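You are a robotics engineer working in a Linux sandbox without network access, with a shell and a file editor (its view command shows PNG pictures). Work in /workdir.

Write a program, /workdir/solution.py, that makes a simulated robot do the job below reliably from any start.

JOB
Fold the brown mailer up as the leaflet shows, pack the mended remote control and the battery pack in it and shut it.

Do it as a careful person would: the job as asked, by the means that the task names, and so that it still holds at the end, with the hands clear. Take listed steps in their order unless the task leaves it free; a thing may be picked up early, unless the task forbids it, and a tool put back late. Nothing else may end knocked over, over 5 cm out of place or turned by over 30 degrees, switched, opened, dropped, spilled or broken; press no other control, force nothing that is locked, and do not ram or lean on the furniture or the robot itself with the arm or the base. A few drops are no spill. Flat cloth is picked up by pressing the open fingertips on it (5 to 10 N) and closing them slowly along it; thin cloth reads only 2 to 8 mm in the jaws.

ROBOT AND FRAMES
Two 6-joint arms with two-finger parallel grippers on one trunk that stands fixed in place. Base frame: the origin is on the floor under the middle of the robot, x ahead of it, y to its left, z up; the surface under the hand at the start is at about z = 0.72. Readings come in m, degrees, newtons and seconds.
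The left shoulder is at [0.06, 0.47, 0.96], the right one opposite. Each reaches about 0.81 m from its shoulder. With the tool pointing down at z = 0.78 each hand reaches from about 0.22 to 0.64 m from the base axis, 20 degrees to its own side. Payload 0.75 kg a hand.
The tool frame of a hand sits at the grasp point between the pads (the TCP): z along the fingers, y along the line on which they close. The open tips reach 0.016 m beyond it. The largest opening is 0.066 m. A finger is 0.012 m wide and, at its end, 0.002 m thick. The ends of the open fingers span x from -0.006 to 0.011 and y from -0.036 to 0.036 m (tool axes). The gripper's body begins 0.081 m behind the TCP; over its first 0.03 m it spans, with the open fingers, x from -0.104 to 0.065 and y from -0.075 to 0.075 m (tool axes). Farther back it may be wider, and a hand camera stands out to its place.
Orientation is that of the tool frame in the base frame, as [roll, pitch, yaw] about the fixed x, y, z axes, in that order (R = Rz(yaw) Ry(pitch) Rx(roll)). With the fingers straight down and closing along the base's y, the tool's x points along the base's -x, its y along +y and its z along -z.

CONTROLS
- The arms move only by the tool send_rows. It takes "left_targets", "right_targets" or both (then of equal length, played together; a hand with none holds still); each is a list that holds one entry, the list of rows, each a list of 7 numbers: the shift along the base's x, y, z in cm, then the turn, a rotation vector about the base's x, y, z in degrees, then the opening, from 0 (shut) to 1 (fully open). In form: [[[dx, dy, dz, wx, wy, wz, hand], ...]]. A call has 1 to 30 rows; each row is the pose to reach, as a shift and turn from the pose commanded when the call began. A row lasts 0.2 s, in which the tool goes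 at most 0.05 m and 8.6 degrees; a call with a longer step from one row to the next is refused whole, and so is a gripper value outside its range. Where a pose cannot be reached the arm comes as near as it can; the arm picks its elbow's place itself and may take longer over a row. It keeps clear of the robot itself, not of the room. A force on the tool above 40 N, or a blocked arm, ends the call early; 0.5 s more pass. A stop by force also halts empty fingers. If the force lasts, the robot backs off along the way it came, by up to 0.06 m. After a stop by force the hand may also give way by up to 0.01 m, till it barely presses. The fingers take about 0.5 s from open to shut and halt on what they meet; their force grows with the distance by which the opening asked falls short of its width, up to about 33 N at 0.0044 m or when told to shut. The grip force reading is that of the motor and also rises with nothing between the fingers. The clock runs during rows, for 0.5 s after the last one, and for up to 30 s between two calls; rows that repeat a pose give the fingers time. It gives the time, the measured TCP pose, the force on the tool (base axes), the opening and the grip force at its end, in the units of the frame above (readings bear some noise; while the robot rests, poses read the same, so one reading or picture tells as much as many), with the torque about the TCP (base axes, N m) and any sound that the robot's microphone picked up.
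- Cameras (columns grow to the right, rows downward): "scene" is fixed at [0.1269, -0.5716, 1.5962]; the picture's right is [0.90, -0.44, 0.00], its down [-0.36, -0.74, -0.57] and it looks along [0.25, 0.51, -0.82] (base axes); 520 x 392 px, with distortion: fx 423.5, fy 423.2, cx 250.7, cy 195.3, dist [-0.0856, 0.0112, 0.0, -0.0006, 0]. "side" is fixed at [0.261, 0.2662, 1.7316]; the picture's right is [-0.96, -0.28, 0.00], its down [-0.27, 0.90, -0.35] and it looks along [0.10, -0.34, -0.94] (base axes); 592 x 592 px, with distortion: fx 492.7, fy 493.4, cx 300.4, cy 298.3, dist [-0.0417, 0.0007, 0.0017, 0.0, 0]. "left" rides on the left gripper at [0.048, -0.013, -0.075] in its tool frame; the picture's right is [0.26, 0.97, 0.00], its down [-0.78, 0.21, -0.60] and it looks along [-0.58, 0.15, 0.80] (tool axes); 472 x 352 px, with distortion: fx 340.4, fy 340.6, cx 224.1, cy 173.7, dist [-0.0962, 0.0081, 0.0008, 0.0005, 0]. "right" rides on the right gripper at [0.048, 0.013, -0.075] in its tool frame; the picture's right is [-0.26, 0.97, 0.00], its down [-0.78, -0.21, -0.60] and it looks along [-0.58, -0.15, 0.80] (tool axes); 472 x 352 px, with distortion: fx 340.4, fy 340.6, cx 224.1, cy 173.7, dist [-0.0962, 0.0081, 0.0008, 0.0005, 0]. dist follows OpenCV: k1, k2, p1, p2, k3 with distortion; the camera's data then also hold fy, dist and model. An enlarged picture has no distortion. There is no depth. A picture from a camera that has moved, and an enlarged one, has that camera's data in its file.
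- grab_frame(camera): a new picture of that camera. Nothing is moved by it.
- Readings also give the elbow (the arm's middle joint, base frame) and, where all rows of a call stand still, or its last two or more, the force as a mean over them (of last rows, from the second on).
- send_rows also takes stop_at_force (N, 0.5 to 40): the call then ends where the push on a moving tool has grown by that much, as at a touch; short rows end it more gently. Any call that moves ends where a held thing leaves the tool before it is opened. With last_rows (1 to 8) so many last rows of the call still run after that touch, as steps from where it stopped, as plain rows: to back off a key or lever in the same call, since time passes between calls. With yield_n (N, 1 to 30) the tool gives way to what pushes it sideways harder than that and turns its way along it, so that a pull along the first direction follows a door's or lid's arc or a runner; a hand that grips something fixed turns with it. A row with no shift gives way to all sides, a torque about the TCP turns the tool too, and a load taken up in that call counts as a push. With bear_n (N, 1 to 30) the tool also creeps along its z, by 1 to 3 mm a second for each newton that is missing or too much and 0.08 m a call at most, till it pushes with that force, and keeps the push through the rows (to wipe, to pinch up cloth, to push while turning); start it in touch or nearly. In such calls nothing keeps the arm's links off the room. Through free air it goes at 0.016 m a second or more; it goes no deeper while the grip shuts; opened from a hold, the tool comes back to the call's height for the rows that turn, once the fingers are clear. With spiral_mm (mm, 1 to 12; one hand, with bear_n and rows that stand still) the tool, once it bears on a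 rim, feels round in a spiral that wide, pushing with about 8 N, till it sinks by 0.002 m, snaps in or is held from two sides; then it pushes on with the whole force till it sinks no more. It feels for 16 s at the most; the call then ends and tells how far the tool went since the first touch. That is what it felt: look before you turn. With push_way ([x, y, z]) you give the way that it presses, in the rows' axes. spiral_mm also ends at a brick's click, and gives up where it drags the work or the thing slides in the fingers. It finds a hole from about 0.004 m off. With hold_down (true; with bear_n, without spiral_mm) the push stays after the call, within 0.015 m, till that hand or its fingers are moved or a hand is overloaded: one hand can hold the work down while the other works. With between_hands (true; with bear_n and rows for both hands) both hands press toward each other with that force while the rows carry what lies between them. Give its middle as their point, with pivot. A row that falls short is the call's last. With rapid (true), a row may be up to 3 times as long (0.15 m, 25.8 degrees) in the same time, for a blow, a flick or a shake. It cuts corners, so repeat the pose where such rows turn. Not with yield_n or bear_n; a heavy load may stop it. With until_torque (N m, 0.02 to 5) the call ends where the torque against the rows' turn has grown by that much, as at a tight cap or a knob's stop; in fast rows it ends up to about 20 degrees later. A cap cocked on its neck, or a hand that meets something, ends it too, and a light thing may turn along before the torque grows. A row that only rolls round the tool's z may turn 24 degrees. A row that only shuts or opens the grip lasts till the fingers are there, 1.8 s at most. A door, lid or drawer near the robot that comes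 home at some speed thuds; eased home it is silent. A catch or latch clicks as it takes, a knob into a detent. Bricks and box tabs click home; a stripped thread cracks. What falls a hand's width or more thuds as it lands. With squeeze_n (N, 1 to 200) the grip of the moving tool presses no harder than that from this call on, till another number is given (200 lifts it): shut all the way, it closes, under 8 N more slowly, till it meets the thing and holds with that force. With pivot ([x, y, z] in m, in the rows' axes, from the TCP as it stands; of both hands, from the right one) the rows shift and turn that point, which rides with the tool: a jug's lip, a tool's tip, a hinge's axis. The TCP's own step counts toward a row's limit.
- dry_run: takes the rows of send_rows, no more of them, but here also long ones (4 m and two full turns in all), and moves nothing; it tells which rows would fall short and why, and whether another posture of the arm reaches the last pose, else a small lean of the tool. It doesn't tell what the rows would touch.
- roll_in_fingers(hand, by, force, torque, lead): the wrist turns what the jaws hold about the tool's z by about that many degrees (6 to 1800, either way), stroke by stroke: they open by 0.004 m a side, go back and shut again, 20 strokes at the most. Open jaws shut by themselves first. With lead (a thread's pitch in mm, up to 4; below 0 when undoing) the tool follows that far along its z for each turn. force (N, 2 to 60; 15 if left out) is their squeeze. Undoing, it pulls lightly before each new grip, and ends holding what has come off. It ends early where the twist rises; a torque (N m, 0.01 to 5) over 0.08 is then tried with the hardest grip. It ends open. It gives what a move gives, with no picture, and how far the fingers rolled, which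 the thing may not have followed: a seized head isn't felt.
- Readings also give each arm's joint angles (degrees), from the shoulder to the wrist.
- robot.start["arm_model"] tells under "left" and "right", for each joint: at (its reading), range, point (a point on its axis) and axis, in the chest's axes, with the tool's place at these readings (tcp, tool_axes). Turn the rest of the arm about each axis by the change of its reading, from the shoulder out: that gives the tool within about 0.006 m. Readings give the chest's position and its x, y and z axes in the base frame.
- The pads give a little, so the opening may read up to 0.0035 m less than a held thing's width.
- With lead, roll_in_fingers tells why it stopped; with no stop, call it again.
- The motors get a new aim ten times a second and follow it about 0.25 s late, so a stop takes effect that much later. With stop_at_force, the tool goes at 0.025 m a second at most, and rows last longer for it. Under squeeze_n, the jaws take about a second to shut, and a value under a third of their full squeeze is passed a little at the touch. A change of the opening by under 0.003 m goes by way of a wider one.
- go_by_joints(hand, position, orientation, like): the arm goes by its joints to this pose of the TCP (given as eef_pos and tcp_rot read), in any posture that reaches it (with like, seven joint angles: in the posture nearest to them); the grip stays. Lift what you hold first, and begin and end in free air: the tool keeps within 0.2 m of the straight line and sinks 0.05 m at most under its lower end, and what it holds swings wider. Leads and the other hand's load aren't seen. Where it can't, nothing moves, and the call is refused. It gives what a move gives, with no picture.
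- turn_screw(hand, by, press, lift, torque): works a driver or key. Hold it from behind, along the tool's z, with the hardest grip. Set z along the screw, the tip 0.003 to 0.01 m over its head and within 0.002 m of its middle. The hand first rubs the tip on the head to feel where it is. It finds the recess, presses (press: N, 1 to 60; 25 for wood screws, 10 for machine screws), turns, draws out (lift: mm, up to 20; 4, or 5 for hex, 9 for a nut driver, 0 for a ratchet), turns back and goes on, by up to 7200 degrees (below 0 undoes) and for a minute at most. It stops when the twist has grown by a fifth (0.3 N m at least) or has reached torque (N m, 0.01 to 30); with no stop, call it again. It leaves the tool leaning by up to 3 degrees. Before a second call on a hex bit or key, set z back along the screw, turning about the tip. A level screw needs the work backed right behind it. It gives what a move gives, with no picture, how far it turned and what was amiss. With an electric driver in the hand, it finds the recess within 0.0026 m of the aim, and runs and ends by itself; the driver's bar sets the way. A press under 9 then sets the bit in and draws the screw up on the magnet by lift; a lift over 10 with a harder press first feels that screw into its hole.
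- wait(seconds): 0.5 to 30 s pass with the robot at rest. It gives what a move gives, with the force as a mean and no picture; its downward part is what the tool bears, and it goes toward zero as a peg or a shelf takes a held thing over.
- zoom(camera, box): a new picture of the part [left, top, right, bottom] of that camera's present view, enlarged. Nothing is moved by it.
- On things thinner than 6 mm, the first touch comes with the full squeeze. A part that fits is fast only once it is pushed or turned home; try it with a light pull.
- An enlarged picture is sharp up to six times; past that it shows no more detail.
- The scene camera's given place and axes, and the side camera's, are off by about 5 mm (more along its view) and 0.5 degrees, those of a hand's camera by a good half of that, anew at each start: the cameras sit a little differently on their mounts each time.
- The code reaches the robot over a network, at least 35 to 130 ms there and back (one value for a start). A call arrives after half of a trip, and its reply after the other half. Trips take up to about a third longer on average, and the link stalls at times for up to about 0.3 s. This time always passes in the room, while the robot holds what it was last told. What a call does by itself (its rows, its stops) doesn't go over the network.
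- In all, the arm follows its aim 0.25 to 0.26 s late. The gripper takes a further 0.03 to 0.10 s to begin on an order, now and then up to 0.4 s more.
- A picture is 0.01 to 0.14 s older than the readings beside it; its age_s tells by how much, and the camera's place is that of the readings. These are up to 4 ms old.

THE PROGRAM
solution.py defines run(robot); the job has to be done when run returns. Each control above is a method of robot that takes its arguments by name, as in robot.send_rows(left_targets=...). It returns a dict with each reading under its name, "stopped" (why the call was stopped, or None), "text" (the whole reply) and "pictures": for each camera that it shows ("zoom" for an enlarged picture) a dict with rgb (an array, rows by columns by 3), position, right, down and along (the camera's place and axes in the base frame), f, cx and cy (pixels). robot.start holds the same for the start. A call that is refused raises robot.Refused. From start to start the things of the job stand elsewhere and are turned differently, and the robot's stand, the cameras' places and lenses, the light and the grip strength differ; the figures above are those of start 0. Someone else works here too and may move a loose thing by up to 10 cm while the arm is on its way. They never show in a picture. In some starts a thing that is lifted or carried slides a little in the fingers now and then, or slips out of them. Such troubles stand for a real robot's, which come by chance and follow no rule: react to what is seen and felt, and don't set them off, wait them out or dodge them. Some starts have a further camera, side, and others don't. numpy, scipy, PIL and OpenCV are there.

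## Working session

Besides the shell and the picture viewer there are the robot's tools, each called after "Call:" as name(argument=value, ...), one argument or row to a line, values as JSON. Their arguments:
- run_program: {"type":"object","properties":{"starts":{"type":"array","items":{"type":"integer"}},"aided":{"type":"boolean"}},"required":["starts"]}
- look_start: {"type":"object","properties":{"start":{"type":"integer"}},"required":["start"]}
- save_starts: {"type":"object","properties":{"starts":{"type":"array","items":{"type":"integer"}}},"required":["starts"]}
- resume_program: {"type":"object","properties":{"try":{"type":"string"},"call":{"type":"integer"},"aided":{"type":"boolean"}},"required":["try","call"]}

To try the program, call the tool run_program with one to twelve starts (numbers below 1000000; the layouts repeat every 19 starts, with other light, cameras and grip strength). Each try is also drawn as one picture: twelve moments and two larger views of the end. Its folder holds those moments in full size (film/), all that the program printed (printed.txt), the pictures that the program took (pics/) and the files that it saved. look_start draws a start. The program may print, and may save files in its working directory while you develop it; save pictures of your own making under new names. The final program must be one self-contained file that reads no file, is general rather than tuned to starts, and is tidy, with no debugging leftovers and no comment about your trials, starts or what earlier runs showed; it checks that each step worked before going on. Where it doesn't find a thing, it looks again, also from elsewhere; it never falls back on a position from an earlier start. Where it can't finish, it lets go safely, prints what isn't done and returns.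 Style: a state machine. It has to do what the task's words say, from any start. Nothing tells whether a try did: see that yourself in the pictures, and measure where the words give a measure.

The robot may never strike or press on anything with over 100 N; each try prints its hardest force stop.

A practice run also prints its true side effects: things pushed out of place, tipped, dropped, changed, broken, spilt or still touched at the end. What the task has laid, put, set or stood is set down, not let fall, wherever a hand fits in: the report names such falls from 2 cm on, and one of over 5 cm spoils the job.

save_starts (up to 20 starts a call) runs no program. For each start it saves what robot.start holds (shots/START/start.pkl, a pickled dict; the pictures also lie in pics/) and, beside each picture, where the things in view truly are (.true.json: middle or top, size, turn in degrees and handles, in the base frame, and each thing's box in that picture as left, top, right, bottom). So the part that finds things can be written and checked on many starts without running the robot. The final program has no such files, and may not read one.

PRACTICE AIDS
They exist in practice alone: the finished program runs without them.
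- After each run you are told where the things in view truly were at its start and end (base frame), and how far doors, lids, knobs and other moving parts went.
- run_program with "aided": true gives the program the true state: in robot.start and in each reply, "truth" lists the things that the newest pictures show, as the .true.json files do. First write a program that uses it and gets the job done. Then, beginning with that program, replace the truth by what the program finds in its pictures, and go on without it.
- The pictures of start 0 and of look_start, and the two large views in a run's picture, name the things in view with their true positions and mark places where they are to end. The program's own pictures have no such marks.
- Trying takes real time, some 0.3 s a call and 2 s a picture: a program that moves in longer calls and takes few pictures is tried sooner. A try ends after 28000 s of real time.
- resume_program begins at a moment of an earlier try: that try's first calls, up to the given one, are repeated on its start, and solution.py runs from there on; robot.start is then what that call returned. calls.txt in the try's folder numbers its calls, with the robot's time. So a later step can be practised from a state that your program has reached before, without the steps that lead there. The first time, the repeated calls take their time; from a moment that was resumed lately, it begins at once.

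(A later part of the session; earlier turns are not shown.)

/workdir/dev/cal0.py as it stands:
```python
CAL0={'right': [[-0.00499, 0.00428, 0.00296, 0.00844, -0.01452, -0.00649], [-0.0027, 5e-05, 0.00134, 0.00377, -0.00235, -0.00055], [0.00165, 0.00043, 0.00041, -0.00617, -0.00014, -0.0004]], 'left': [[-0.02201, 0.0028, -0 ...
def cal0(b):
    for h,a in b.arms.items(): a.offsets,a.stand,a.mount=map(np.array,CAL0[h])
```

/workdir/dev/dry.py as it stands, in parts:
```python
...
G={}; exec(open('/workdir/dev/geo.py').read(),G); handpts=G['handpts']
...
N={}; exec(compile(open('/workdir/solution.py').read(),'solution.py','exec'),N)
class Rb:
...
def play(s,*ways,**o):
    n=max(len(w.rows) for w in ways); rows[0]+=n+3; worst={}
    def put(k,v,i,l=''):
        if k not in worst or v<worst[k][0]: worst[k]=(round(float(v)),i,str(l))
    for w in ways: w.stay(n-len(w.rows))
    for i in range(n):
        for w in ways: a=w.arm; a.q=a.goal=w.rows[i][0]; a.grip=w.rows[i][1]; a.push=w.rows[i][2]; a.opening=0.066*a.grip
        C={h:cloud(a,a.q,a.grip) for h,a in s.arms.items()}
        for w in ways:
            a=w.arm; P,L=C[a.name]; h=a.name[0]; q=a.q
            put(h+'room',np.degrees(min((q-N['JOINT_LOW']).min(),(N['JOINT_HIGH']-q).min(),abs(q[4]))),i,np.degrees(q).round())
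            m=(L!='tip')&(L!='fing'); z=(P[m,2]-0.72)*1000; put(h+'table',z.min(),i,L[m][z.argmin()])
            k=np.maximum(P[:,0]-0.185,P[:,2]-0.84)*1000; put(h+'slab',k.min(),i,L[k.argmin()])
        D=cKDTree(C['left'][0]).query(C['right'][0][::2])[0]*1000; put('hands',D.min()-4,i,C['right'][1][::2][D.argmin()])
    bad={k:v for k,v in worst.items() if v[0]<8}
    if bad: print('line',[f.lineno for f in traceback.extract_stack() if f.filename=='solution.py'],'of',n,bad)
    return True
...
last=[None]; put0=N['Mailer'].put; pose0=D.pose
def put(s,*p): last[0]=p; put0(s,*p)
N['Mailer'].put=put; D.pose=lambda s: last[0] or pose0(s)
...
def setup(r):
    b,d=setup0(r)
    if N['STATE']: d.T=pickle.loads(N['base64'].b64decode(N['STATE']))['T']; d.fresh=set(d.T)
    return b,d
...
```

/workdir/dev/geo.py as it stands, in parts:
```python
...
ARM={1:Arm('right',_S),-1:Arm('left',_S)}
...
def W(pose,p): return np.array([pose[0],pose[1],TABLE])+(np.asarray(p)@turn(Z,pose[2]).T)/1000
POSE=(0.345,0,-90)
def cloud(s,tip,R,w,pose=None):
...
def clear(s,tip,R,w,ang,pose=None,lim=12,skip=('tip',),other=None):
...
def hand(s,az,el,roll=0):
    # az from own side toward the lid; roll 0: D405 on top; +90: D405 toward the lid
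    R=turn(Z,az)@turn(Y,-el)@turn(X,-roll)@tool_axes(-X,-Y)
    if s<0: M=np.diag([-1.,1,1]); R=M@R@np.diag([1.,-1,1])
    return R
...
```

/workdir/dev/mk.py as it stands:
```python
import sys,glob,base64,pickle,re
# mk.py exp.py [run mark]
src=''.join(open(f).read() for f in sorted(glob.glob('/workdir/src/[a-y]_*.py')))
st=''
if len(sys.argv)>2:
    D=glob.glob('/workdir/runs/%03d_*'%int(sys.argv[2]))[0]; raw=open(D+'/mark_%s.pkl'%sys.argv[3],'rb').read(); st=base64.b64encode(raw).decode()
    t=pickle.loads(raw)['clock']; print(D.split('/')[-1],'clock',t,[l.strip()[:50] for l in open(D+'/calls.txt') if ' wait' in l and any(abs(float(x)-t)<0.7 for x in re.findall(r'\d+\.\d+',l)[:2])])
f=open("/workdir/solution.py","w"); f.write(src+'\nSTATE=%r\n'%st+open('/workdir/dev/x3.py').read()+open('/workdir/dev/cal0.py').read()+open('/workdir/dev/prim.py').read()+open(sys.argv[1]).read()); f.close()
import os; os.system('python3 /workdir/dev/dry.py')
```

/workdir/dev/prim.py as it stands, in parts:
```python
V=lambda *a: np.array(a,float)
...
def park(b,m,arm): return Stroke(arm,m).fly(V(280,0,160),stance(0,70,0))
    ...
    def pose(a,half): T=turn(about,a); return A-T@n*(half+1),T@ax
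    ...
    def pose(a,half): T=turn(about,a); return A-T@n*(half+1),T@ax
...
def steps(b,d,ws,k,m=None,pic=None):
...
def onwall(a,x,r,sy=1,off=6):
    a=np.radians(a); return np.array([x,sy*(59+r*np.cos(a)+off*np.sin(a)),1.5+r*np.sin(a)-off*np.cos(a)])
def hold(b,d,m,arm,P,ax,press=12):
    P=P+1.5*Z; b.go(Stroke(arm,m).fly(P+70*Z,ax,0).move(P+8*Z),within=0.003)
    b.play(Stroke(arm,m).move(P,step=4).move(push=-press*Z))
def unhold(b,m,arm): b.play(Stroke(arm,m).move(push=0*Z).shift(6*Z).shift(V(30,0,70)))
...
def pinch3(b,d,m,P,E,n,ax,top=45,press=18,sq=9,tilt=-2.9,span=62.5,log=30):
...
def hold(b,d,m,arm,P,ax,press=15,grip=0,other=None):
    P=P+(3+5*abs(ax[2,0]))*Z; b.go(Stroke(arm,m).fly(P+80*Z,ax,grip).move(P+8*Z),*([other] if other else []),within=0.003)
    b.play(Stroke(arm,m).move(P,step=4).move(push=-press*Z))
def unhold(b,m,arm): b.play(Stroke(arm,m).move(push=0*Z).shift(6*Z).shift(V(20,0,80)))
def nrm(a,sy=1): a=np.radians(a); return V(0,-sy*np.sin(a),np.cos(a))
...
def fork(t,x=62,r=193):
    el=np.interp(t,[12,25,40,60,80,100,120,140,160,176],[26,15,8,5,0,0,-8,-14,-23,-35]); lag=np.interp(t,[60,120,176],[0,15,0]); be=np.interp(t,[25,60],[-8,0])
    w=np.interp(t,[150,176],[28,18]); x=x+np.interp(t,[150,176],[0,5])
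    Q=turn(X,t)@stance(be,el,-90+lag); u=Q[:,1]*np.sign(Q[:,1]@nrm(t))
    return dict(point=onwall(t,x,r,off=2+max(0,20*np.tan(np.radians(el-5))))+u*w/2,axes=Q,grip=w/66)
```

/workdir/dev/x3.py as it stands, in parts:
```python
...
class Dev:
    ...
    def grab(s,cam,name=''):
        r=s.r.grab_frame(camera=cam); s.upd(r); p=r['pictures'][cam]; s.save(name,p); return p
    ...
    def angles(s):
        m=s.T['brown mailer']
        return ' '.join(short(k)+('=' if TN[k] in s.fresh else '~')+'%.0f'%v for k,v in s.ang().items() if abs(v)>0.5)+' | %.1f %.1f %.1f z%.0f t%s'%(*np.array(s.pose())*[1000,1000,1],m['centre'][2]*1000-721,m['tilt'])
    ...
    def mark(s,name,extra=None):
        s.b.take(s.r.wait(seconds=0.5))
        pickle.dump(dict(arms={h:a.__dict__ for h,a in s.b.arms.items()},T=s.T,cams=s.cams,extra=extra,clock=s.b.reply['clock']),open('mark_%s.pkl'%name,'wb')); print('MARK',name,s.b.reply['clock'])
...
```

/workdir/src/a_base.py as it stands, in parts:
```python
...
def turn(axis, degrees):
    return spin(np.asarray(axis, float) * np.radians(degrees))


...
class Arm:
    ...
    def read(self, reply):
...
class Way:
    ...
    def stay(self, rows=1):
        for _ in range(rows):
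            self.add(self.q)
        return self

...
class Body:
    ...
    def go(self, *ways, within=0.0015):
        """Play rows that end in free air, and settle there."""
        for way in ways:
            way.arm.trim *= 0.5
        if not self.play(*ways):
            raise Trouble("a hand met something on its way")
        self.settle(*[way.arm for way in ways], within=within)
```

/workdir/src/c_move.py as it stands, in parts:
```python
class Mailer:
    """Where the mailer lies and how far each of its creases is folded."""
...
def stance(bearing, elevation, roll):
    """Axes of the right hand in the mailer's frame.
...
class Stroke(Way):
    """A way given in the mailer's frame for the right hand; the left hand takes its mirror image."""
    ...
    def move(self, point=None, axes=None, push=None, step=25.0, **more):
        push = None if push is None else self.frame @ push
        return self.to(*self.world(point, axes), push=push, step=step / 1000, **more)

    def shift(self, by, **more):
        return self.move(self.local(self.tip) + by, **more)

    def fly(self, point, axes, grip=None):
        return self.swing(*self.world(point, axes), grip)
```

Call:
resume_program(
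  try="030_start0",
  call=44,
  aided=true,
)

```text
start 0: the program ran to its end; ended at 138 s after 29 calls; force stops 0; side effects: none; picture: runs/035_start0/film.png
truly, at the start (base frame, m): brown mailer middle [0.339, 0.045, 0.721], turned -97.0 degrees; mended remote control middle [0.27, -0.321, 0.728], turned -86.0 degrees; brown mailer inside top [0.343, 0.044, 0.723], turned -97.0 degrees; battery pack middle [0.475, -0.362, 0.728], turned -88.0 degrees; brown mailer back wall middle [0.428, 0.034, 0.721], turned to -0.0 degrees (shut 90.0, open 0.0); brown mailer front wall middle [0.25, 0.055, 0.721], turned to 0.0 degrees (shut 90.0, open 0.0); brown mailer left outer wall middle [0.354, 0.173, 0.721], turned to -0.0 degrees (shut 90.0, open 0.0); brown mailer right outer wall middle [0.324, -0.083, 0.721], turned to -0.0 degrees (shut 90.0, open 0.0); brown mailer left back ear middle [0.441, 0.155, 0.721], turned to 0.0 degrees (shut 90.0, open 0.0); brown mailer right back ear middle [0.412, -0.086, 0.721], turned to 0.0 degrees (shut 90.0, open 0.0); brown mailer left front ear middle [0.265, 0.175, 0.721], turned to -0.0 degrees (shut 90.0, open 0.0); brown mailer left wall top middle [0.358, 0.206, 0.721], turned to 0.0 degrees (shut 90.0, open 0.0); brown mailer right front ear middle [0.237, -0.065, 0.721], turned to -0.0 degrees (shut 90.0, open 0.0); brown mailer lid middle [0.515, 0.024, 0.721], turned to -0.0 degrees (shut 90.0, open 0.0); brown mailer right wall top middle [0.32, -0.117, 0.721], turned to 0.0 degrees (shut 90.0, open 0.0); brown mailer right inner wall middle [0.316, -0.15, 0.721], turned to 0.0 degrees (shut 90.0, open 0.0)
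truly, at the end (base frame, m): brown mailer middle [0.381, -0.006, 0.722], turned -89.0 degrees; mended remote control middle [0.27, -0.321, 0.728], turned -86.0 degrees; brown mailer inside top [0.385, -0.006, 0.723], turned -89.0 degrees; battery pack middle [0.475, -0.362, 0.728], turned -88.0 degrees; brown mailer right inner wall middle [0.384, -0.201, 0.729], turned to 14.0 degrees (shut 90.0, open 0.0); brown mailer left inner wall middle [0.379, 0.189, 0.73], turned to 15.6 degrees (shut 90.0, open 0.0); brown mailer right lid wing middle [0.443, -0.114, 0.839], turned to -1.2 degrees (shut 90.0, open 0.0); brown mailer left lid wing middle [0.44, 0.105, 0.839], turned to 0.1 degrees (shut 90.0, open 0.0); brown mailer right wall top middle [0.384, -0.168, 0.722], turned to 0.1 degrees (shut 90.0, open 0.0); brown mailer left wall top middle [0.379, 0.157, 0.722], turned to 1.2 degrees (shut 90.0, open 0.0); brown mailer right back ear middle [0.449, -0.126, 0.75], turned to -1.3 degrees (shut 90.0, open 0.0); brown mailer left back ear middle [0.445, 0.116, 0.75], turned to -1.3 degrees (shut 90.0, open 0.0); brown mailer right outer wall middle [0.383, -0.135, 0.722], turned to 0.0 degrees (shut 90.0, open 0.0); brown mailer left outer wall middle [0.38, 0.123, 0.722], turned to -0.0 degrees (shut 90.0, open 0.0); brown mailer right front ear middle [0.295, -0.128, 0.722], turned to 0.7 degrees (shut 90.0, open 0.0); brown mailer left front ear middle [0.292, 0.114, 0.722], turned to 0.5 degrees (shut 90.0, open 0.0)
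truly, parts that move: brown mailer back wall turns from 90 (shut) to 0 (open) degrees: -0 at the start, -0 to 107.1 on the way, 78.7 at the end; brown mailer front wall turns from 90 (shut) to 0 (open) degrees: 0 at the start, 0 to 0.1 on the way, 0.1 at the end; brown mailer left outer wall turns from 90 (shut) to 0 (open) degrees: -0 at the start, -0.2 to 0.4 on the way, -0 at the end; brown mailer right outer wall turns from 90 (shut) to 0 (open) degrees: -0 at the start, -0 to 0.3 on the way, 0 at the end; brown mailer left back ear turns from 90 (shut) to 0 (open) degrees: 0 at the start, -7.5 to 0.1 on the way, -1.3 at the end; brown mailer right back ear turns from 90 (shut) to 0 (open) degrees: 0 at the start, -1.3 to 0.2 on the way, -1.3 at the end; brown mailer left front ear turns from 90 (shut) to 0 (open) degrees: -0 at the start, -0 to 0.5 on the way, 0.5 at the end; brown mailer left wall top turns from 90 (shut) to 0 (open) degrees: 0 at the start, 0 to 1.8 on the way, 1.2 at the end
held l tip [-23.9 -17.9   3.2] miss [1.1 2.1 0.2] F [-2.  -1.7 18.3] op 0.0 | back=11 lid=-1 Rfe=1 Ri=14 Li~16 | 326.0 3.8 -94.1 z0 t0
up r tip [ 58.9 136.3 172.9] miss [-2.  -2.8 -4.7] F [ 1.2 -2.2  2.8] op 28.3 | back=59 lid=4 Rfe=1 Rw=-1 Ri~14 Li~16 | 325.9 3.8 -94.1 z0 t0
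dragged l tip [-27.2 -22.2   3. ] miss [-2.2 -2.2 -0. ] F [ 2.4 -7.3 13. ] op 0.0 | back=58 lid=3 Rfe=1 Rw=-1 Ri~14 Li~16 | 381.3 -4.7 -89.1 z0 t0
back=42 lid=2 Rfe=1 Rw=-1 Ri~14 Li~16 | 381.4 -4.7 -89.0 z0 t0
MARK d 105.7
held l tip [154.1   1.4   7. ] miss [0.1 1.4 0.3] F [-1.  -0.5 27.8] op 66.1 | back=42 lid=2 Rfe~1 Rw=-1 Ri~14 Lt=2 Li=16 | 381.4 -4.7 -89.1 z1 t0
  0 r tip [ 61.1 139.  172.2] miss [ 0.2 -0.1 -5.5] F [-1.6  4.9 -3.1] op 27.9 | back=59 lid=3 Rfe~1 Rw=-1 Ri~14 Lt=2 Li=16 | 381.4 -4.6 -89.1 z1 t0
  4 r tip [ 61.5  86.5 189.7] miss [-0.4 -1.2 -4.1] F [-1.8  4.7 -3.7] op 27.9 | back=74 lid=5 Rfe~1 Rw=-1 Ri~14 Lt=2 Li=16 | 381.4 -4.5 -89.0 z1 t0
  8 r tip [ 60.6  32.  191.9] miss [-1.4 -1.6 -3.4] F [-0.8  4.2 -2.7] op 28.0 | back=90 lid=7 Rfe~1 Rw=-1 Ri~14 Lt=2 Li=16 | 381.2 -4.4 -89.1 z2 t1
  12 r tip [ 62.3 -22.8 177.5] miss [-0.7 -3.8 -4.2] F [-0.7  4.1 -3.5] op 28.0 | back=107 lid=7 Rfe~1 Rw=-1 Ri~14 Lt=2 Li=16 | 381.1 -4.6 -89.2 z1 t0
  16 r tip [ 63.7 -67.9 150.8] miss [-0.7 -2.4 -2.8] F [-0.3  2.1 -0.7] op 27.9 | back~107 lid=7 Rfe=1 Rw=-1 Ri~14 Lt=2 Li=16 | 381.3 -4.8 -89.2 z1 t0
  20 r tip [  65.2 -103.9  109.5] miss [-0.3 -2.1 -3.3] F [-1.5  1.7  3. ] op 28.3 | back~107 lid=12 Rfe=1 Rw=-1 Ri~14 Lbe=-1 Lt=2 Li=16 | 381.3 -4.8 -89.2 z1 t0
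  24 r tip [  68.  -123.5   63.3] miss [-0.2  1.  -2.1] F [-0.9  1.5  2.9] op 25.5 | back~107 lid=29 Rfe=1 Rw=-1 Ri~14 Lbe=-5 Lt=2 Li=16 | 381.2 -4.7 -89.2 z1 t0
  28 r tip [  71.1 -134.6   15.3] miss [-0.7 -1.  -0.6] F [ 2.6 -0.1 12.9] op 19.1 | back~107 lid=48 flap=2 Rfe=1 Rw=-1 Ri~14 Lbe=-7 Lt=2 Li=16 | 381.1 -4.7 -89.3 z1 t0
back r tip [121.3  52.7 193.1] miss [-0.7 -1.2 -3.4] F [-1.7  3.3 -3.5] op 27.7 | back=79 lid=23 flap=1 Rfe~1 Rbe=-1 Rw=-1 Ri~14 Lbe=-1 Lt=2 Li=16 | 381.0 -4.7 -89.3 z1 t0
back~79 lid~23 flap~1 Rfe=1 Rbe=-1 Rw=-1 Ri=14 Lbe=-1 Lt=1 Li=16 | 381.5 -5.7 -89.2 z1 t0
MARK e 137.7
```

```bash
cd /workdir; cat >> dev/prim.py <<'E'
def mom(a,rest,top,My=0.25): return My*np.clip((a-rest)/max(14,top-rest),0,1)
E
cat > dev/e23.py <<'E'
def run(robot):
    b,d=setup(robot); cal0(b); L,R=b.left,b.right; m=Mailer(*d.pose())
    hold(b,d,m,L,V(156,0,0),stance(0,42,0),press=22,grip=1); d.st(L,m,'held'); m.put(*d.pose())
    w=Stroke(R,m)
    for t in np.linspace(54,140,12): w.move(**fork(t),push=mom(t,45,95)/193*1000*nrm(t),degrees=15)
    b.play(w); d.st(R,m,'over')
    ax=stance(28,50,0)
    b.play(Stroke(L,m).move(push=0*Z).shift(6*Z).shift(V(30,20,60),grip=0).move(V(150,75,90),ax).move(onwall(133,25,46,off=30)).move(onwall(133,25,46,off=12))); d.st(L,m,'above'); d.grab('scene')
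    u,v=Stroke(L,m),Stroke(R,m)
    for t in np.linspace(134,174,9):
        u.move(onwall(t,25,46,off=5.5),push=0.33/46*1000*(nrm(t)-Z)/2,degrees=15); v.move(**fork(min(t+4,172)),push=0*Z,degrees=15)
        n=max(len(u.rows),len(v.rows)); u.stay(n-len(u.rows)); v.stay(n-len(v.rows))
    steps(b,d,[u,v],4,m); d.grab('side'); d.grab('scene')
    u,v=Stroke(L,m),Stroke(R,m)
    u.move(onwall(155,25,46,off=12),push=0*Z).move(onwall(140,25,46,off=40)).move(V(120,110,110)); v.move(**fork(160)).move(**fork(148))
    b.play(u,v); d.st(R,m,'off')
    w=Stroke(R,m)
    for t in np.linspace(138,90,6): w.move(**fork(t),push=mom(t,88,172)/193*1000*nrm(t),degrees=15)
    b.play(w.shift(V(60,0,0))); d.st(R,m,'back'); b.play(park(b,m,L),park(b,m,R)); d.grab('side'); print(d.angles()); d.mark('e')
E
python3 dev/mk.py dev/e23.py 35 d
```

```text
line [623, 547] of 4 {'rslab': (0, 3, 'cam')}
line [623, 547] of 1 {'rslab': (0, 0, 'cam')}
line [626] of 8 {'rslab': (5, 0, 'cam')}
dry ok, about 30 s
035_start0 clock 105.7 ['56 105.7 s wait']
```

```bash
cd /workdir; sed -i 's/min(t+4,172)/min(t+4,164)/; s/v.move(\*\*fork(160))/v.move(**fork(157))/' dev/e23.py; python3 dev/mk.py dev/e23.py 35 d
```

```text
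dry ok, about 30 s
035_start0 clock 105.7 ['56 105.7 s wait']
```

Call:
resume_program(
  try="035_start0",
  call=56,
  aided=true,
)

```text
start 0: the program ran to its end; ended at 139 s after 15 calls; force stops 0; side effects: none; picture: runs/036_start0/film.png
truly, at the start (base frame, m): brown mailer middle [0.339, 0.045, 0.721], turned -97.0 degrees; mended remote control middle [0.27, -0.321, 0.728], turned -86.0 degrees; brown mailer inside top [0.343, 0.044, 0.723], turned -97.0 degrees; battery pack middle [0.475, -0.362, 0.728], turned -88.0 degrees; brown mailer back wall middle [0.428, 0.034, 0.721], turned to -0.0 degrees (shut 90.0, open 0.0); brown mailer front wall middle [0.25, 0.055, 0.721], turned to 0.0 degrees (shut 90.0, open 0.0); brown mailer left outer wall middle [0.354, 0.173, 0.721], turned to -0.0 degrees (shut 90.0, open 0.0); brown mailer right outer wall middle [0.324, -0.083, 0.721], turned to -0.0 degrees (shut 90.0, open 0.0); brown mailer left back ear middle [0.441, 0.155, 0.721], turned to 0.0 degrees (shut 90.0, open 0.0); brown mailer right back ear middle [0.412, -0.086, 0.721], turned to 0.0 degrees (shut 90.0, open 0.0); brown mailer left front ear middle [0.265, 0.175, 0.721], turned to -0.0 degrees (shut 90.0, open 0.0); brown mailer left wall top middle [0.358, 0.206, 0.721], turned to 0.0 degrees (shut 90.0, open 0.0); brown mailer right front ear middle [0.237, -0.065, 0.721], turned to -0.0 degrees (shut 90.0, open 0.0); brown mailer lid middle [0.515, 0.024, 0.721], turned to -0.0 degrees (shut 90.0, open 0.0); brown mailer right wall top middle [0.32, -0.117, 0.721], turned to 0.0 degrees (shut 90.0, open 0.0); brown mailer right inner wall middle [0.316, -0.15, 0.721], turned to 0.0 degrees (shut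 90.0, open 0.0)
truly, at the end (base frame, m): brown mailer middle [0.378, -0.005, 0.721], turned -90.0 degrees; mended remote control middle [0.27, -0.321, 0.728], turned -86.0 degrees; brown mailer inside top [0.382, -0.005, 0.723], turned -90.0 degrees; battery pack middle [0.475, -0.362, 0.728], turned -88.0 degrees; brown mailer right inner wall middle [0.378, -0.2, 0.729], turned to 14.0 degrees (shut 90.0, open 0.0); brown mailer right lid wing middle [0.434, -0.114, 0.84], turned to -1.3 degrees (shut 90.0, open 0.0); brown mailer left inner wall middle [0.377, 0.19, 0.73], turned to 15.6 degrees (shut 90.0, open 0.0); brown mailer left lid wing middle [0.433, 0.105, 0.84], turned to 0.1 degrees (shut 90.0, open 0.0); brown mailer right wall top middle [0.378, -0.168, 0.722], turned to 0.1 degrees (shut 90.0, open 0.0); brown mailer left wall top middle [0.377, 0.158, 0.722], turned to 1.0 degrees (shut 90.0, open 0.0); brown mailer right back ear middle [0.444, -0.125, 0.75], turned to -10.6 degrees (shut 90.0, open 0.0); brown mailer left back ear middle [0.443, 0.116, 0.75], turned to -10.6 degrees (shut 90.0, open 0.0); brown mailer right outer wall middle [0.378, -0.134, 0.722], turned to 0.1 degrees (shut 90.0, open 0.0); brown mailer left outer wall middle [0.377, 0.124, 0.722], turned to 0.0 degrees (shut 90.0, open 0.0); brown mailer right front ear middle [0.29, -0.126, 0.722], turned to 0.7 degrees (shut 90.0, open 0.0); brown mailer left front ear middle [0.289, 0.116, 0.722], turned to 0.2 degrees (shut 90.0, open 0.0)
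truly, parts that move: brown mailer back wall turns from 90 (shut) to 0 (open) degrees: -0 at the start, -0 to 148.3 on the way, 86.5 at the end; brown mailer front wall turns from 90 (shut) to 0 (open) degrees: 0 at the start, 0 to 0.8 on the way, 0.8 at the end; brown mailer left outer wall turns from 90 (shut) to 0 (open) degrees: -0 at the start, -0.2 to 0.2 on the way, 0 at the end; brown mailer right outer wall turns from 90 (shut) to 0 (open) degrees: -0 at the start, -0 to 0.1 on the way, 0.1 at the end; brown mailer left back ear turns from 90 (shut) to 0 (open) degrees: 0 at the start, -27 to 0.1 on the way, -10.6 at the end; brown mailer right back ear turns from 90 (shut) to 0 (open) degrees: 0 at the start, -10.6 to 0.2 on the way, -10.6 at the end; brown mailer left front ear turns from 90 (shut) to 0 (open) degrees: -0 at the start, -0 to 0.2 on the way, 0.2 at the end; brown mailer left wall top turns from 90 (shut) to 0 (open) degrees: 0 at the start, 0 to 1.4 on the way, 1 at the end
held l tip [155.6   1.5   6.7] miss [-0.4  1.5  0. ] F [-2.2  1.  22.6] op 66.2 | back=42 lid=2 Rfe~1 Rw=-1 Ri~14 Lt=1 Li=16 | 382.1 -4.9 -89.3 z1 t0
over r tip [  66.  -100.2  114.7] miss [ 0.7 -2.2 -3.7] F [-1.1  2.   1.5] op 28.2 | back~42 lid=10 Rfe=1 Rw=-1 Ri~14 Lbe=-1 Lt=1 Li=16 | 382.0 -5.0 -89.4 z1 t0
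above l tip [22.  36.6 49.3] miss [-3.   0.2  5.9] F [-2.9  5.3 -1.7] op 0.1 | front=1 back=135 lid=10 Rfe=1 Rbe=-1 Rw=-1 Ri~14 Lbe=-1 Lt=1 Li~16 | 381.3 -4.6 -89.5 z1 t1
  0 l tip [27.  23.  33.3] miss [2.  0.6 3.4] F [-2.9  4.8  6. ] op 0.1 | front=1 back=142 lid=17 Rfe=1 Rbe~-1 Rw=-1 Ri~14 Lbe=-10 Lt=1 Li~16 | 379.9 -4.3 -89.4 z0 t0
  4 l tip [25.4 23.8 28.6] miss [ 0.4  8.9 13. ] F [ 2.4  2.7 19.1] op 0.1 | front=1 back=146 lid=27 Rfe=1 Rbe~-1 Rw=-1 Ri~14 Lbe=-20 Lt=1 Li~16 | 379.8 -4.6 -89.4 z0 t0
  8 l tip [25.2 23.2 27.5] miss [ 0.2  9.4 15.8] F [ 2.9  0.4 21. ] op 0.1 | front=1 back=148 lid=25 Rfe=1 Rbe~-1 Rw=-1 Ri~14 Lbe=-24 Lt=1 Li~16 | 379.8 -4.6 -89.4 z0 t0
off r tip [  65.  -111.6   94.4] miss [-1.2  0.6 -0.9] F [-0.1  0.2 -2.8] op 27.7 | front=1 back~148 lid=16 Rfe=1 Rbe=-11 Rw=-1 Ri~14 Lbe=-11 Lt=1 Li~16 | 379.1 -4.0 -89.2 z1 t1
back r tip [120.1  48.1 191.6] miss [-1.9  1.  -4.8] F [-0.9  3.4 -2.6] op 27.7 | front~1 back=86 lid=11 Rfe~1 Rbe=-11 Rw=-1 Ri~14 Lbe=-11 Lt=1 Li=16 | 377.8 -4.9 -89.8 z0 t0
front~1 back~86 lid~11 Rfe=1 Rbe=-11 Rw=-1 Ri=14 Lbe=-11 Lt=1 Li=16 | 377.6 -4.8 -89.8 z0 t0
MARK e 139.4
```

```bash
cd /workdir
cat > dev/g5.py <<'E'
exec(open('/workdir/dev/geo.py').read())
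ang={'back':86,'lid':11,('inner',1):15}
for x in (70,85,107):
  for lean in (0,20,30,40):
    for roll in (0,180):
      E=np.array([x,-120,0.]); n=Y; ax=hand(1,0,90-lean,roll); about=np.cross(-n,Z); A=E+n*63.5+(3+5*abs(ax[2,0]))*Z
      o=[]
      for a in (-3,30,45):
        T=turn(about,a); r=clear(1,A-T@n*32,T@ax,62,ang,pose=(0.39,0,-90),lim=10); o.append((a,round(r[0]),r[1]))
      print(x,lean,roll,o)
E
python3 dev/g5.py
```

```text
70 0 0 [(-3, 28, {}), (30, 15, {'lid': (4, 'body'), 'flap': (-27, 'body'), 'wing+1': (9, 'body')}), (45, 4, {'back': (4, 'rail'), 'lid': (-49, 'body'), 'flap': (-21, 'body'), 'back ear+1': (4, 'rail'), 'wing+1': (-11, 'body')})]
70 0 180 [(-3, 22, {}), (30, 16, {'lid': (4, 'body'), 'flap': (-27, 'body'), 'wing+1': (9, 'body')}), (45, 5, {'back': (4, 'rail'), 'lid': (-45, 'body'), 'flap': (-21, 'body'), 'back ear+1': (4, 'rail'), 'wing+1': (-15, 'body')})]
70 20 0 [(-3, 14, {}), (30, 23, {}), (45, 14, {'back': (3, 'rail'), 'lid': (-51, 'd405'), 'back ear+1': (4, 'rail'), 'wing+1': (-25, 'body')})]
70 20 180 [(-3, 14, {}), (30, 24, {}), (45, 15, {'back': (3, 'rail'), 'lid': (4, 'rail'), 'back ear+1': (5, 'rail'), 'wing+1': (-21, 'body')})]
70 30 0 [(-3, 11, {}), (30, 25, {}), (45, 18, {'lid': (-47, 'd405'), 'back ear+1': (6, 'rail'), 'wing+1': (-14, 'body')})]
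70 30 180 [(-3, 11, {}), (30, 25, {}), (45, 18, {'back ear+1': (7, 'rail'), 'wing+1': (-10, 'body')})]
70 40 0 [(-3, 19, {}), (30, 26, {}), (45, 19, {'lid': (-18, 'd405'), 'wing+1': (0, 'd405')})]
70 40 180 [(-3, 20, {'table': (8, 'd405')}), (30, 26, {'inner+1': (6, 'd405')}), (45, 19, {'inner+1': (4, 'd405')})]
85 0 0 [(-3, 30, {}), (30, 17, {'lid': (4, 'body'), 'flap': (-27, 'body'), 'wing+1': (8, 'body')}), (45, 6, {'back': (4, 'rail'), 'lid': (-34, 'body'), 'flap': (-21, 'body'), 'back ear+1': (4, 'rail'), 'wing+1': (-26, 'body')})]
85 0 180 [(-3, 23, {}), (30, 18, {'lid': (4, 'body'), 'flap': (-25, 'body'), 'wing+1': (9, 'body')}), (45, 7, {'back': (4, 'rail'), 'lid': (-30, 'body'), 'flap': (-21, 'body'), 'back ear+1': (4, 'rail'), 'wing+1': (-22, 'body')})]
85 20 0 [(-3, 13, {}), (30, 25, {}), (45, 16, {'back': (6, 'rail'), 'lid': (-51, 'd405'), 'back ear+1': (4, 'rail'), 'wing+1': (-24, 'body')})]
85 20 180 [(-3, 13, {}), (30, 25, {}), (45, 16, {'back': (10, 'rail'), 'back ear+1': (4, 'rail'), 'wing+1': (-24, 'body')})]
85 30 0 [(-3, 11, {}), (30, 26, {}), (45, 19, {'lid': (-32, 'd405'), 'back ear+1': (6, 'rail'), 'wing+1': (0, 'body')})]
85 30 180 [(-3, 11, {}), (30, 27, {}), (45, 19, {'back ear+1': (7, 'rail'), 'wing+1': (4, 'body')})]
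85 40 0 [(-3, 20, {}), (30, 27, {}), (45, 20, {'lid': (1, 'd405'), 'wing+1': (-20, 'd405'), 'inner+1': (10, 'fing')})]
85 40 180 [(-3, 21, {'table': (8, 'd405')}), (30, 27, {'inner+1': (5, 'd405')}), (45, 20, {'inner+1': (3, 'd405')})]
107 0 0 [(-3, 32, {}), (30, 20, {'lid': (4, 'body'), 'flap': (-7, 'body'), 'wing+1': (9, 'body')}), (45, 10, {'back': (4, 'rail'), 'lid': (-12, 'body'), 'flap': (-7, 'body'), 'back ear+1': (4, 'rail'), 'wing+1': (-22, 'body')})]
107 0 180 [(-3, 25, {}), (30, 20, {'lid': (4, 'body'), 'flap': (-3, 'body'), 'wing+1': (8, 'body')}), (45, 10, {'back': (4, 'rail'), 'lid': (-8, 'body'), 'flap': (-3, 'body'), 'back ear+1': (4, 'rail'), 'wing+1': (-25, 'body')})]
107 20 0 [(-3, 12, {}), (30, 27, {}), (45, 18, {'lid': (-35, 'd405'), 'back ear+1': (5, 'rail'), 'wing+1': (-8, 'body')})]
107 20 180 [(-3, 11, {}), (30, 27, {}), (45, 18, {'back ear+1': (6, 'rail'), 'wing+1': (-4, 'body')})]
107 30 0 [(-3, 12, {}), (30, 28, {}), (45, 20, {'lid': (-10, 'd405'), 'wing+1': (-21, 'd405')})]
107 30 180 [(-3, 12, {}), (30, 28, {}), (45, 21, {})]
107 40 0 [(-3, 20, {}), (30, 28, {}), (45, 22, {'wing+1': (-23, 'd405'), 'inner+1': (2, 'fing')})]
107 40 180 [(-3, 23, {'table': (8, 'd405')}), (30, 28, {}), (45, 22, {'inner+1': (2, 'fing')})]
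```

```bash
cd /workdir; cat >> dev/geo.py <<'E'
def onwall(a,x,r,sy=1,off=6):
    a=np.radians(a); return np.array([x,sy*(59+r*np.cos(a)+off*np.sin(a)),1.5+r*np.sin(a)-off*np.cos(a)])
def best(s,tips,azs,els,rolls,w,angs,other=None,pose=None,n=6,skipf=False):
    res=[]
    for tip in tips:
        for g in [(a,e,r) for a in azs for e in els for r in rolls]:
            R=hand(s,*g); t=np.array(tip,float)*[s,1,1]; out={}
            if ARM[s].room(W(pose or POSE,t),turn(Z,(pose or POSE)[2])@R)<10: continue
            for i,ang in enumerate(angs):
                room,o,q=clear(s,t,R,w,ang,pose,lim=25,other=other if i==0 else None)
                for k,v in o.items():
                    if k=='table' and v[1]=='fing': continue
                    if k not in out or v[0]<out[k][0]: out[k]=v
            res.append((min([v[0] for v in out.values()]+[25]),round(room),tip,g,out,q))
    res.sort(key=lambda r:(-r[0],-r[1]))
    for r in res[:n]: print(*r)
E
cat > dev/g6.py <<'E'
exec(open('/workdir/dev/geo.py').read())
P=(0.39,0,-90); oth=[]
for t,tilt in ((12,-8),(45,-5),(90,5),(120,18),(148,28)):
  for roll in (0,):
    R=turn(X,tilt)@hand(1,0,62,roll); tip=onwall(t,55,50,-1,off=3)+R@[0,0,0]+np.array([0,13,0]); tip[2]=max(tip[2],3)
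    print(t,roll,clear(1,tip,R,26,{'back':86,'lid':11,'front':t,('inner',1):15},P,lim=15)); oth.append(cloud(1,tip,R,26,P)[0])
best(-1,[(25,12,3),(25,22,3),(50,20,3)],(-60,-45,-30,-15,0),(42,55,70),(-90,-60,-30,0,30),0,[{'back':86,'lid':11,'front':t,('inner',-1):15} for t in (148,60,90,120)],np.vstack(oth)[::2],P)
E
time python3 dev/g6.py
```

```text
12 0 (np.float64(23.627895447156856), {'front': (4, 'fing')}, array([ 50.,  38., 106.,  53.,  29., -83.]))
45 0 (np.float64(23.463685097831597), {'front': (-1, 'fing')}, array([ 50.,  34., 106.,  48.,  29., -79.]))
90 0 (np.float64(16.63578182649893), {'front': (3, 'fing')}, array([ 50.,  32., 106.,  40.,  22., -75.]))
120 0 (np.float64(2.1051156223720398), {'front': (6, 'fing')}, array([ 52.,  33., 108.,  33.,   8., -74.]))
148 0 (np.float64(-0.41227428232850327), {'front': (3, 'fing')}, array([  53.,   36.,  110., -145.,    5.,  101.]))
-1 22 (50, 20, 3) (0, 42, -90) {'front': (2, 'fing'), 'back': (13, 'fing'), 'lid': (10, 'fing'), 'front ear-1': (-1, 'd405'), 'back ear-1': (0, 'cam'), 'wing-1': (5, 'cam'), 'inner-1': (10, 'rail')} [ -37.   48.   97.  -89.   37. -140.]
-2 22 (50, 20, 3) (-30, 70, -30) {'front': (-2, 'fing'), 'back': (20, 'fing'), 'lid': (-1, 'rail'), 'front ear-1': (4, 'fing'), 'back ear-1': (20, 'fing'), 'wing-1': (-1, 'rail'), 'hand': (11, 'd405')} [-49.  45.  87.  -8.  28.  48.]
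-11 23 (25, 12, 3) (-30, 70, -90) {'front': (-11, 'fing'), 'back': (24, 'cam'), 'lid': (4, 'cam'), 'wing-1': (6, 'cam'), 'hand': (-4, 'd405'), 'front ear-1': (8, 'rail')} [-52.  47.  84.  -6.  30. 103.]
-11 22 (25, 12, 3) (-60, 70, -60) {'front': (-11, 'fing'), 'lid': (3, 'rail'), 'wing-1': (18, 'rail'), 'hand': (-7, 'd405'), 'front ear-1': (14, 'cam')} [-56.  48.  81.  16.  34.  22.]
-14 23 (25, 12, 3) (-45, 70, -90) {'front': (-14, 'fing'), 'lid': (2, 'rail'), 'front ear-1': (7, 'rail'), 'wing-1': (19, 'cam'), 'hand': (-7, 'd405')} [-54.  47.  83.   6.  30.  76.]
-14 22 (25, 12, 3) (-60, 70, -90) {'front': (-14, 'fing'), 'lid': (1, 'rail'), 'hand': (-7, 'd405'), 'front ear-1': (8, 'rail')} [-56.  48.  81.  16.  34.  52.]
real	0m11.133s
user	0m10.847s
sys	0m0.180s
```

```bash
cd /workdir; cat > dev/g6.py <<'E'
exec(open('/workdir/dev/geo.py').read())
P=(0.385,0,-90); oth=[]; A={'back':43,'lid':2,('inner',1):15,('inner',-1):15}
for t,tilt in ((15,-5),(45,-5),(90,0),(120,0),(148,0)):
    R=turn(X,tilt)@hand(1,0,58,0); tip=onwall(t,30,49,-1,off=3)+np.array([0,13,0]); tip[2]=max(tip[2],3)
    print(t,clear(1,tip,R,26,dict(A,front=t),P,lim=15)); oth.append(cloud(1,tip,R,26,P)[0])
angs=[dict(A,front=t) for t in (148,60,90,120)]
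best(-1,[(5,28,3),(20,28,3)],(0,15,30,45),(42,50,60),(-90,-60,-30,0,30,60,90),0,angs,np.vstack(oth)[::2],P)
best(-1,[(15,28,3),(30,28,3)],(90,),(65,75,85),(0,180),66,angs,np.vstack(oth)[::2],P)
E
time python3 dev/g6.py
```

```text
15 (np.float64(19.334328876686122), {'front': (2, 'fing')}, array([ 53.,  39., 105.,  63.,  25., -92.]))
45 (np.float64(21.956178086255633), {'front': (-6, 'fing')}, array([ 52.,  36., 104.,  56.,  28., -85.]))
90 (np.float64(21.03662411896539), {'front': (3, 'fing')}, array([ 50.,  35., 101.,  49.,  27., -82.]))
120 (np.float64(23.435848534195333), {'front': (6, 'fing')}, array([ 47.,  38.,  97.,  47.,  29., -81.]))
148 (np.float64(24.301289563987595), {'front': (8, 'fing')}, array([ 46.,  42.,  93.,  48.,  30., -83.]))
12 17 (20, 28, 3) (15, 60, -60) {'front': (13, 'fing'), 'back': (13, 'cam'), 'lid': (14, 'cam'), 'back ear-1': (12, 'cam'), 'wing-1': (14, 'cam'), 'hand': (19, 'd405')} [-42.  53.  75. -39.  45. 149.]
11 17 (20, 28, 3) (15, 60, 30) {'front': (13, 'fing'), 'back': (15, 'rail'), 'lid': (12, 'rail'), 'back ear-1': (16, 'rail'), 'wing-1': (11, 'rail'), 'hand': (22, 'd405'), 'front ear-1': (20, 'cam')} [-42.  53.  73. -39.  45.  59.]
9 16 (20, 28, 3) (15, 60, 60) {'front': (13, 'fing'), 'back': (16, 'rail'), 'lid': (10, 'rail'), 'back ear-1': (16, 'rail'), 'wing-1': (9, 'rail'), 'hand': (14, 'rail'), 'front ear-1': (20, 'cam')} [-42.  54.  73. -39.  45.  29.]
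8 11 (5, 28, 3) (0, 60, -90) {'front': (9, 'fing'), 'back': (21, 'fing'), 'lid': (21, 'cam'), 'front ear-1': (21, 'rail'), 'wing-1': (23, 'cam'), 'hand': (8, 'rail')} [-46.  51.  79. -39.  34. 164.]
7 20 (20, 28, 3) (0, 60, 60) {'front': (7, 'cam'), 'back': (20, 'fing'), 'lid': (20, 'd405'), 'back ear-1': (24, 'rail'), 'hand': (13, 'rail'), 'front ear-1': (8, 'cam')} [-44.  50.  81. -40.  34.  17.]
7 15 (5, 28, 3) (15, 60, -60) {'front': (13, 'fing'), 'back': (12, 'cam'), 'lid': (14, 'cam'), 'back ear-1': (14, 'cam'), 'wing-1': (15, 'cam'), 'hand': (7, 'd405'), 'front ear-1': (25, 'rail')} [-44.  55.  71. -38.  46. 146.]
real	0m6.859s
user	0m6.583s
sys	0m0.135s
```

```bash
cd /workdir; cat >> dev/prim.py <<'E'
def edgefork(t,x=25,w=26,deep=12):
    p=onwall(t,x,61,-1,1.5)+V(0,1,-deep) if t<90 else onwall(t,x,61-deep,-1,1.5)
    return p+V(0,w/2,0)
def front(b,d,m,L,R,r0,log=5):
    m.put(*d.pose()); ax=stance(0,58,0); p=edgefork(r0)-6*Y
    hold(b,d,m,L,V(15,28,0),stance(15,60,30),press=22,other=Stroke(R,m).fly(p+V(30,0,70),ax,26/66)); d.st(L,m,'held'); m.put(*d.pose())
    b.go(Stroke(R,m).move(p))
    w=Stroke(R,m).move(edgefork(r0),push=3*Y)
    for t in np.linspace(r0+5,152,20):
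        a=np.radians(t); w.move(edgefork(t),push=mom(t,r0,45)/55*1000*nrm(t,-1)+3*max(0,np.cos(a))*V(0,np.cos(a),-np.sin(a)))
    steps(b,d,[w],log,m)
    b.play(Stroke(R,m).move(push=9*nrm(150,-1)).stay(15)); d.st(R,m,'dwell'); d.grab('side'); d.st(R,m,'dwell')
    w=Stroke(R,m)
    for t in np.linspace(140,90,6): w.move(edgefork(t),push=mom(t,88,150)/49*1000*nrm(t,-1))
    b.play(w.move(edgefork(90)-12*Y).shift(V(20,0,50)).shift(V(80,0,30))); unhold(b,m,L); print(d.angles())
E
cat > dev/e24.py <<'E'
def run(robot):
    b,d=setup(robot); cal0(b); L,R=b.left,b.right; m=Mailer(*d.pose())
    b.play(Stroke(R,m).shift(V(70,0,0)).move(V(170,80,150)))
    pinch3(b,d,m,R,V(70,-120,0),Y,stance(0,80,0)); d.mark('p')
    front(b,d,m,L,R,d.ang()['front']); d.grab('side'); d.mark('f')
E
python3 dev/mk.py dev/e24.py 35 d
```

```text
line [629, 594, 547] of 14 {'hands': (-3, 12, 'd405')}
line [629, 596] of 7 {'hands': (-3, 0, 'd405')}
line [630, 616, 600, 318] of 21 {'hands': (4, 0, 'd405')}
line [630, 617, 318] of 4 {'rslab': (6, 0, 'rail')}
dry ok, about 38 s
035_start0 clock 105.7 ['56 105.7 s wait']
```

```bash
cd /workdir; sed -i 's/b.play(Stroke(R,m).shift(V(70,0,0)).move(V(170,80,150)))/b.play(Stroke(R,m).shift(V(70,0,0)).move(V(170,80,150)),Stroke(L,m).shift(V(130,0,20)))/' dev/e24.py; sed -i 's/fly(p+V(30,0,70),ax,26/fly(p+V(60,0,60),ax,26/' dev/prim.py; python3 dev/mk.py dev/e24.py 35 d
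```

```text
line [630, 616, 600, 318] of 23 {'rslab': (6, 5, 'rail')}
line [630, 617, 318] of 4 {'rslab': (6, 0, 'rail')}
dry ok, about 38 s
035_start0 clock 105.7 ['56 105.7 s wait']
```

Call:
resume_program(
  try="035_start0",
  call=56,
  aided=true,
)

```text
start 0: the program ran to its end; ended at 152 s after 27 calls; force stops 0; side effects: none; picture: runs/037_start0/film.png
truly, at the start (base frame, m): brown mailer middle [0.339, 0.045, 0.721], turned -97.0 degrees; mended remote control middle [0.27, -0.321, 0.728], turned -86.0 degrees; brown mailer inside top [0.343, 0.044, 0.723], turned -97.0 degrees; battery pack middle [0.475, -0.362, 0.728], turned -88.0 degrees; brown mailer back wall middle [0.428, 0.034, 0.721], turned to -0.0 degrees (shut 90.0, open 0.0); brown mailer front wall middle [0.25, 0.055, 0.721], turned to 0.0 degrees (shut 90.0, open 0.0); brown mailer left outer wall middle [0.354, 0.173, 0.721], turned to -0.0 degrees (shut 90.0, open 0.0); brown mailer right outer wall middle [0.324, -0.083, 0.721], turned to -0.0 degrees (shut 90.0, open 0.0); brown mailer left back ear middle [0.441, 0.155, 0.721], turned to 0.0 degrees (shut 90.0, open 0.0); brown mailer right back ear middle [0.412, -0.086, 0.721], turned to 0.0 degrees (shut 90.0, open 0.0); brown mailer left front ear middle [0.265, 0.175, 0.721], turned to -0.0 degrees (shut 90.0, open 0.0); brown mailer left wall top middle [0.358, 0.206, 0.721], turned to 0.0 degrees (shut 90.0, open 0.0); brown mailer right front ear middle [0.237, -0.065, 0.721], turned to -0.0 degrees (shut 90.0, open 0.0); brown mailer lid middle [0.515, 0.024, 0.721], turned to -0.0 degrees (shut 90.0, open 0.0); brown mailer right wall top middle [0.32, -0.117, 0.721], turned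 to 0.0 degrees (shut 90.0, open 0.0); brown mailer right inner wall middle [0.316, -0.15, 0.721], turned to 0.0 degrees (shut 90.0, open 0.0)
truly, at the end (base frame, m): brown mailer middle [0.379, -0.01, 0.721], turned -95.0 degrees; mended remote control middle [0.27, -0.321, 0.728], turned -86.0 degrees; brown mailer inside top [0.383, -0.01, 0.723], turned -95.0 degrees; battery pack middle [0.475, -0.362, 0.728], turned -88.0 degrees; brown mailer back wall middle [0.464, -0.016, 0.738], turned to 32.8 degrees (shut 90.0, open 0.0); brown mailer right front ear middle [0.283, -0.123, 0.729], turned to 0.7 degrees (shut 90.0, open 0.0); brown mailer left back ear middle [0.472, 0.104, 0.737], turned to 0.1 degrees (shut 90.0, open 0.0); brown mailer lid middle [0.537, -0.022, 0.786], turned to 0.5 degrees (shut 90.0, open 0.0); brown mailer left outer wall middle [0.39, 0.119, 0.722], turned to 0.2 degrees (shut 90.0, open 0.0); brown mailer right outer wall middle [0.369, -0.138, 0.722], turned to 0.0 degrees (shut 90.0, open 0.0); brown mailer left lid wing middle [0.547, 0.087, 0.787], turned to 0.1 degrees (shut 90.0, open 0.0); brown mailer right wall top middle [0.366, -0.172, 0.722], turned to 0.1 degrees (shut 90.0, open 0.0); brown mailer right inner wall middle [0.364, -0.204, 0.729], turned to 14.0 degrees (shut 90.0, open 0.0); brown mailer front wall middle [0.291, -0.003, 0.729], turned to 13.8 degrees (shut 90.0, open 0.0); brown mailer left wall top middle [0.392, 0.153, 0.722], turned to 0.4 degrees (shut 90.0, open 0.0); brown mailer left front ear middle [0.302, 0.118, 0.729], turned to 0.2 degrees (shut 90.0, open 0.0)
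truly, parts that move: brown mailer back wall turns from 90 (shut) to 0 (open) degrees: -0 at the start, -0 to 42.5 on the way, 32.8 at the end; brown mailer front wall turns from 90 (shut) to 0 (open) degrees: 0 at the start, 0 to 44.3 on the way, 13.8 at the end; brown mailer left outer wall turns from 90 (shut) to 0 (open) degrees: -0 at the start, -0 to 0.2 on the way, 0.2 at the end; brown mailer right outer wall turns from 90 (shut) to 0 (open) degrees: -0 at the start, -0 to 0.1 on the way, 0 at the end; brown mailer left back ear turns from 90 (shut) to 0 (open) degrees: 0 at the start, 0 to 0.1 on the way, 0.1 at the end; brown mailer right back ear turns from 90 (shut) to 0 (open) degrees: 0 at the start, 0 to 0.2 on the way, 0.1 at the end; brown mailer left front ear turns from 90 (shut) to 0 (open) degrees: -0 at the start, -0 to 0.2 on the way, 0.2 at the end; brown mailer left wall top turns from 90 (shut) to 0 (open) degrees: 0 at the start, 0 to 0.4 on the way, 0.4 at the end
   P op65.6 z3.6 te0.0 back=34 lid~1 Rfe=1 Rw~-1 Ri=14 Li=16 | 380.9 -10.5 -94.8 z0 t0
   S op60.9 z3.4 te0.4 back=34 lid~1 Rfe=1 Rw~-1 Ri=14 Li=16 | 379.9 -10.5 -95.0 z0 t0
       [57.0] front=44 back=33 lid~1 Rfe=1 Rw~-1 Ri=14 Li=16 | 378.4 -9.6 -94.5 z0 t0
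   off op65.9 z83.6 te0.3 front=17 back~33 lid~1 Rfe=1 Rw~-1 Ri=14 Li=16 | 379.3 -9.7 -94.6 z0 t0
MARK p 123.3
held l tip [14.9 27.6  5.2] miss [-0.1 -0.4  0. ] F [-2.3  0.5 24. ] op 0.0 | front=17 back=33 Rfe=1 Rw~-1 Ri~14 Li~16 | 379.3 -9.6 -94.5 z0 t0
  0 r tip [ 28.2 -80.8  27.1] miss [ 3.2 10.3 -2.4] F [-0.4  0.8 -2.1] op 26.3 | front=14 back=33 Rfe=1 Rw~-1 Ri~14 Li~16 | 379.2 -9.6 -94.5 z0 t0
  5 r tip [ 28.1 -51.1  45.1] miss [ 3.1  9.4 -3.4] F [ 1.3 -1.  -1.2] op 26.3 | front=14 back=33 Rfe=1 Rw~-1 Ri~14 Li~16 | 379.2 -9.6 -94.5 z0 t0
  10 r tip [ 30.4 -23.3  39.9] miss [ 5.4  6.6 -7.9] F [ 2.5 -2.2  2.1] op 26.3 | front=14 back=33 Rfe=1 Rw~-1 Ri~14 Li~16 | 379.2 -9.6 -94.5 z0 t0
  15 r tip [29.8 -8.6 20. ] miss [  4.8  -1.9 -10.7] F [ 2.1 -2.4  2.5] op 26.3 | front=14 back=33 Rfe=1 Rw~-1 Ri=14 Li~16 | 379.2 -9.5 -94.6 z0 t0
  20 r tip [29.4 -8.1 13.8] miss [  4.4  -4.6 -12.1] F [ 2.1 -1.6  2.1] op 26.3 | front=14 back=33 Rfe=1 Rw~-1 Ri=14 Li~16 | 379.2 -9.5 -94.6 z0 t0
dwell r tip [35.   0.6 11.3] miss [ 10.    4.1 -14.5] F [ 0.9 -1.   2.9] op 26.3 | front=14 back=33 Rfe=1 Rw~-1 Ri=14 Li~16 | 379.2 -9.5 -94.6 z0 t0
dwell r tip [35.   0.6 11.3] miss [ 10.    4.1 -14.5] F [ 0.9 -1.   2.9] op 26.3 | front=14 back=33 Rfe=1 Rw~-1 Ri=14 Li~16 | 379.2 -9.5 -94.6 z0 t0
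front=14 back=33 Rfe=1 Rw~-1 Ri=14 Li~16 | 379.2 -9.6 -94.5 z0 t0
MARK f 152.1
```

```bash
cd /workdir; python3 - <<'E'
s=open('dev/dry.py').read()
s=s.replace("        D=cKDTree","""            for pn,(Rp,t) in FR.items():
                if abs(Rp[2,2]-1)<1e-4: continue
                p=((P-M[0].origin)@M[0].axes*1000-t)@Rp; mm=(np.abs(p[:,2]-1.5)<9)&(L!='tip')
                if any(z in str(pn) for z in getattr(M[0],'moving','').split(',') if z): continue
                if mm.any():
                    sd=G['polyd'](p[mm,:2],N['PANELS'][pn][3]); dd=np.hypot(np.maximum(sd,0),p[mm,2]-1.5)-1.5; put(h+':'+N['short'](pn),dd.min()+4,i,L[mm][dd.argmin()])
        D=cKDTree""")
s=s.replace("    for w in ways: w.stay(n-len(w.rows))","    for w in ways: w.stay(n-len(w.rows))\n    FR=N['panel_frames'](dict(A0,**{}) | M[0].angles)")
s=s.replace("def put(s,*p): last[0]=p;","M=[None]; A0={}\ndef put(s,*p): last[0]=p; M[0]=s;")
s=s.replace("d.fresh=set(d.T)","d.fresh=set(d.T); A0.update(d.ang())")
open('dev/dry.py','w').write(s)
s=open('dev/prim.py').read()
s=s.replace("""def edgefork(t,x=25,w=26,deep=12):
""","""def edgefork(t,x=25,deep=12):
    w=np.interp(t,[20,35,50],[66,40,26])
""").replace("    return p+V(0,w/2,0)\n","    return dict(point=p+V(0,w/2,0),grip=w/66)\n")
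s=s.replace("p=edgefork(r0)-6*Y","p=edgefork(r0)['point']-6*Y; p[2]=max(p[2],8); m.moving='front'").replace("ax,26/66)); d.st","ax,1)); d.st").replace("move(edgefork(r0),","move(**edgefork(r0),").replace("w.move(edgefork(t),","w.move(**edgefork(t),").replace("w.move(edgefork(90)-12*Y)","w.shift(-8*Y)")
s=s.replace("unhold(b,m,L); print(d.angles())\n","m.angles['front']=88; unhold(b,m,L); print(d.angles())\n") if 0 else s
open('dev/prim.py','w').write(s)
E
python3 dev/mk.py dev/e24.py 35 d
```

```text
dry ok, about 38 s
035_start0 clock 105.7 ['56 105.7 s wait']
```

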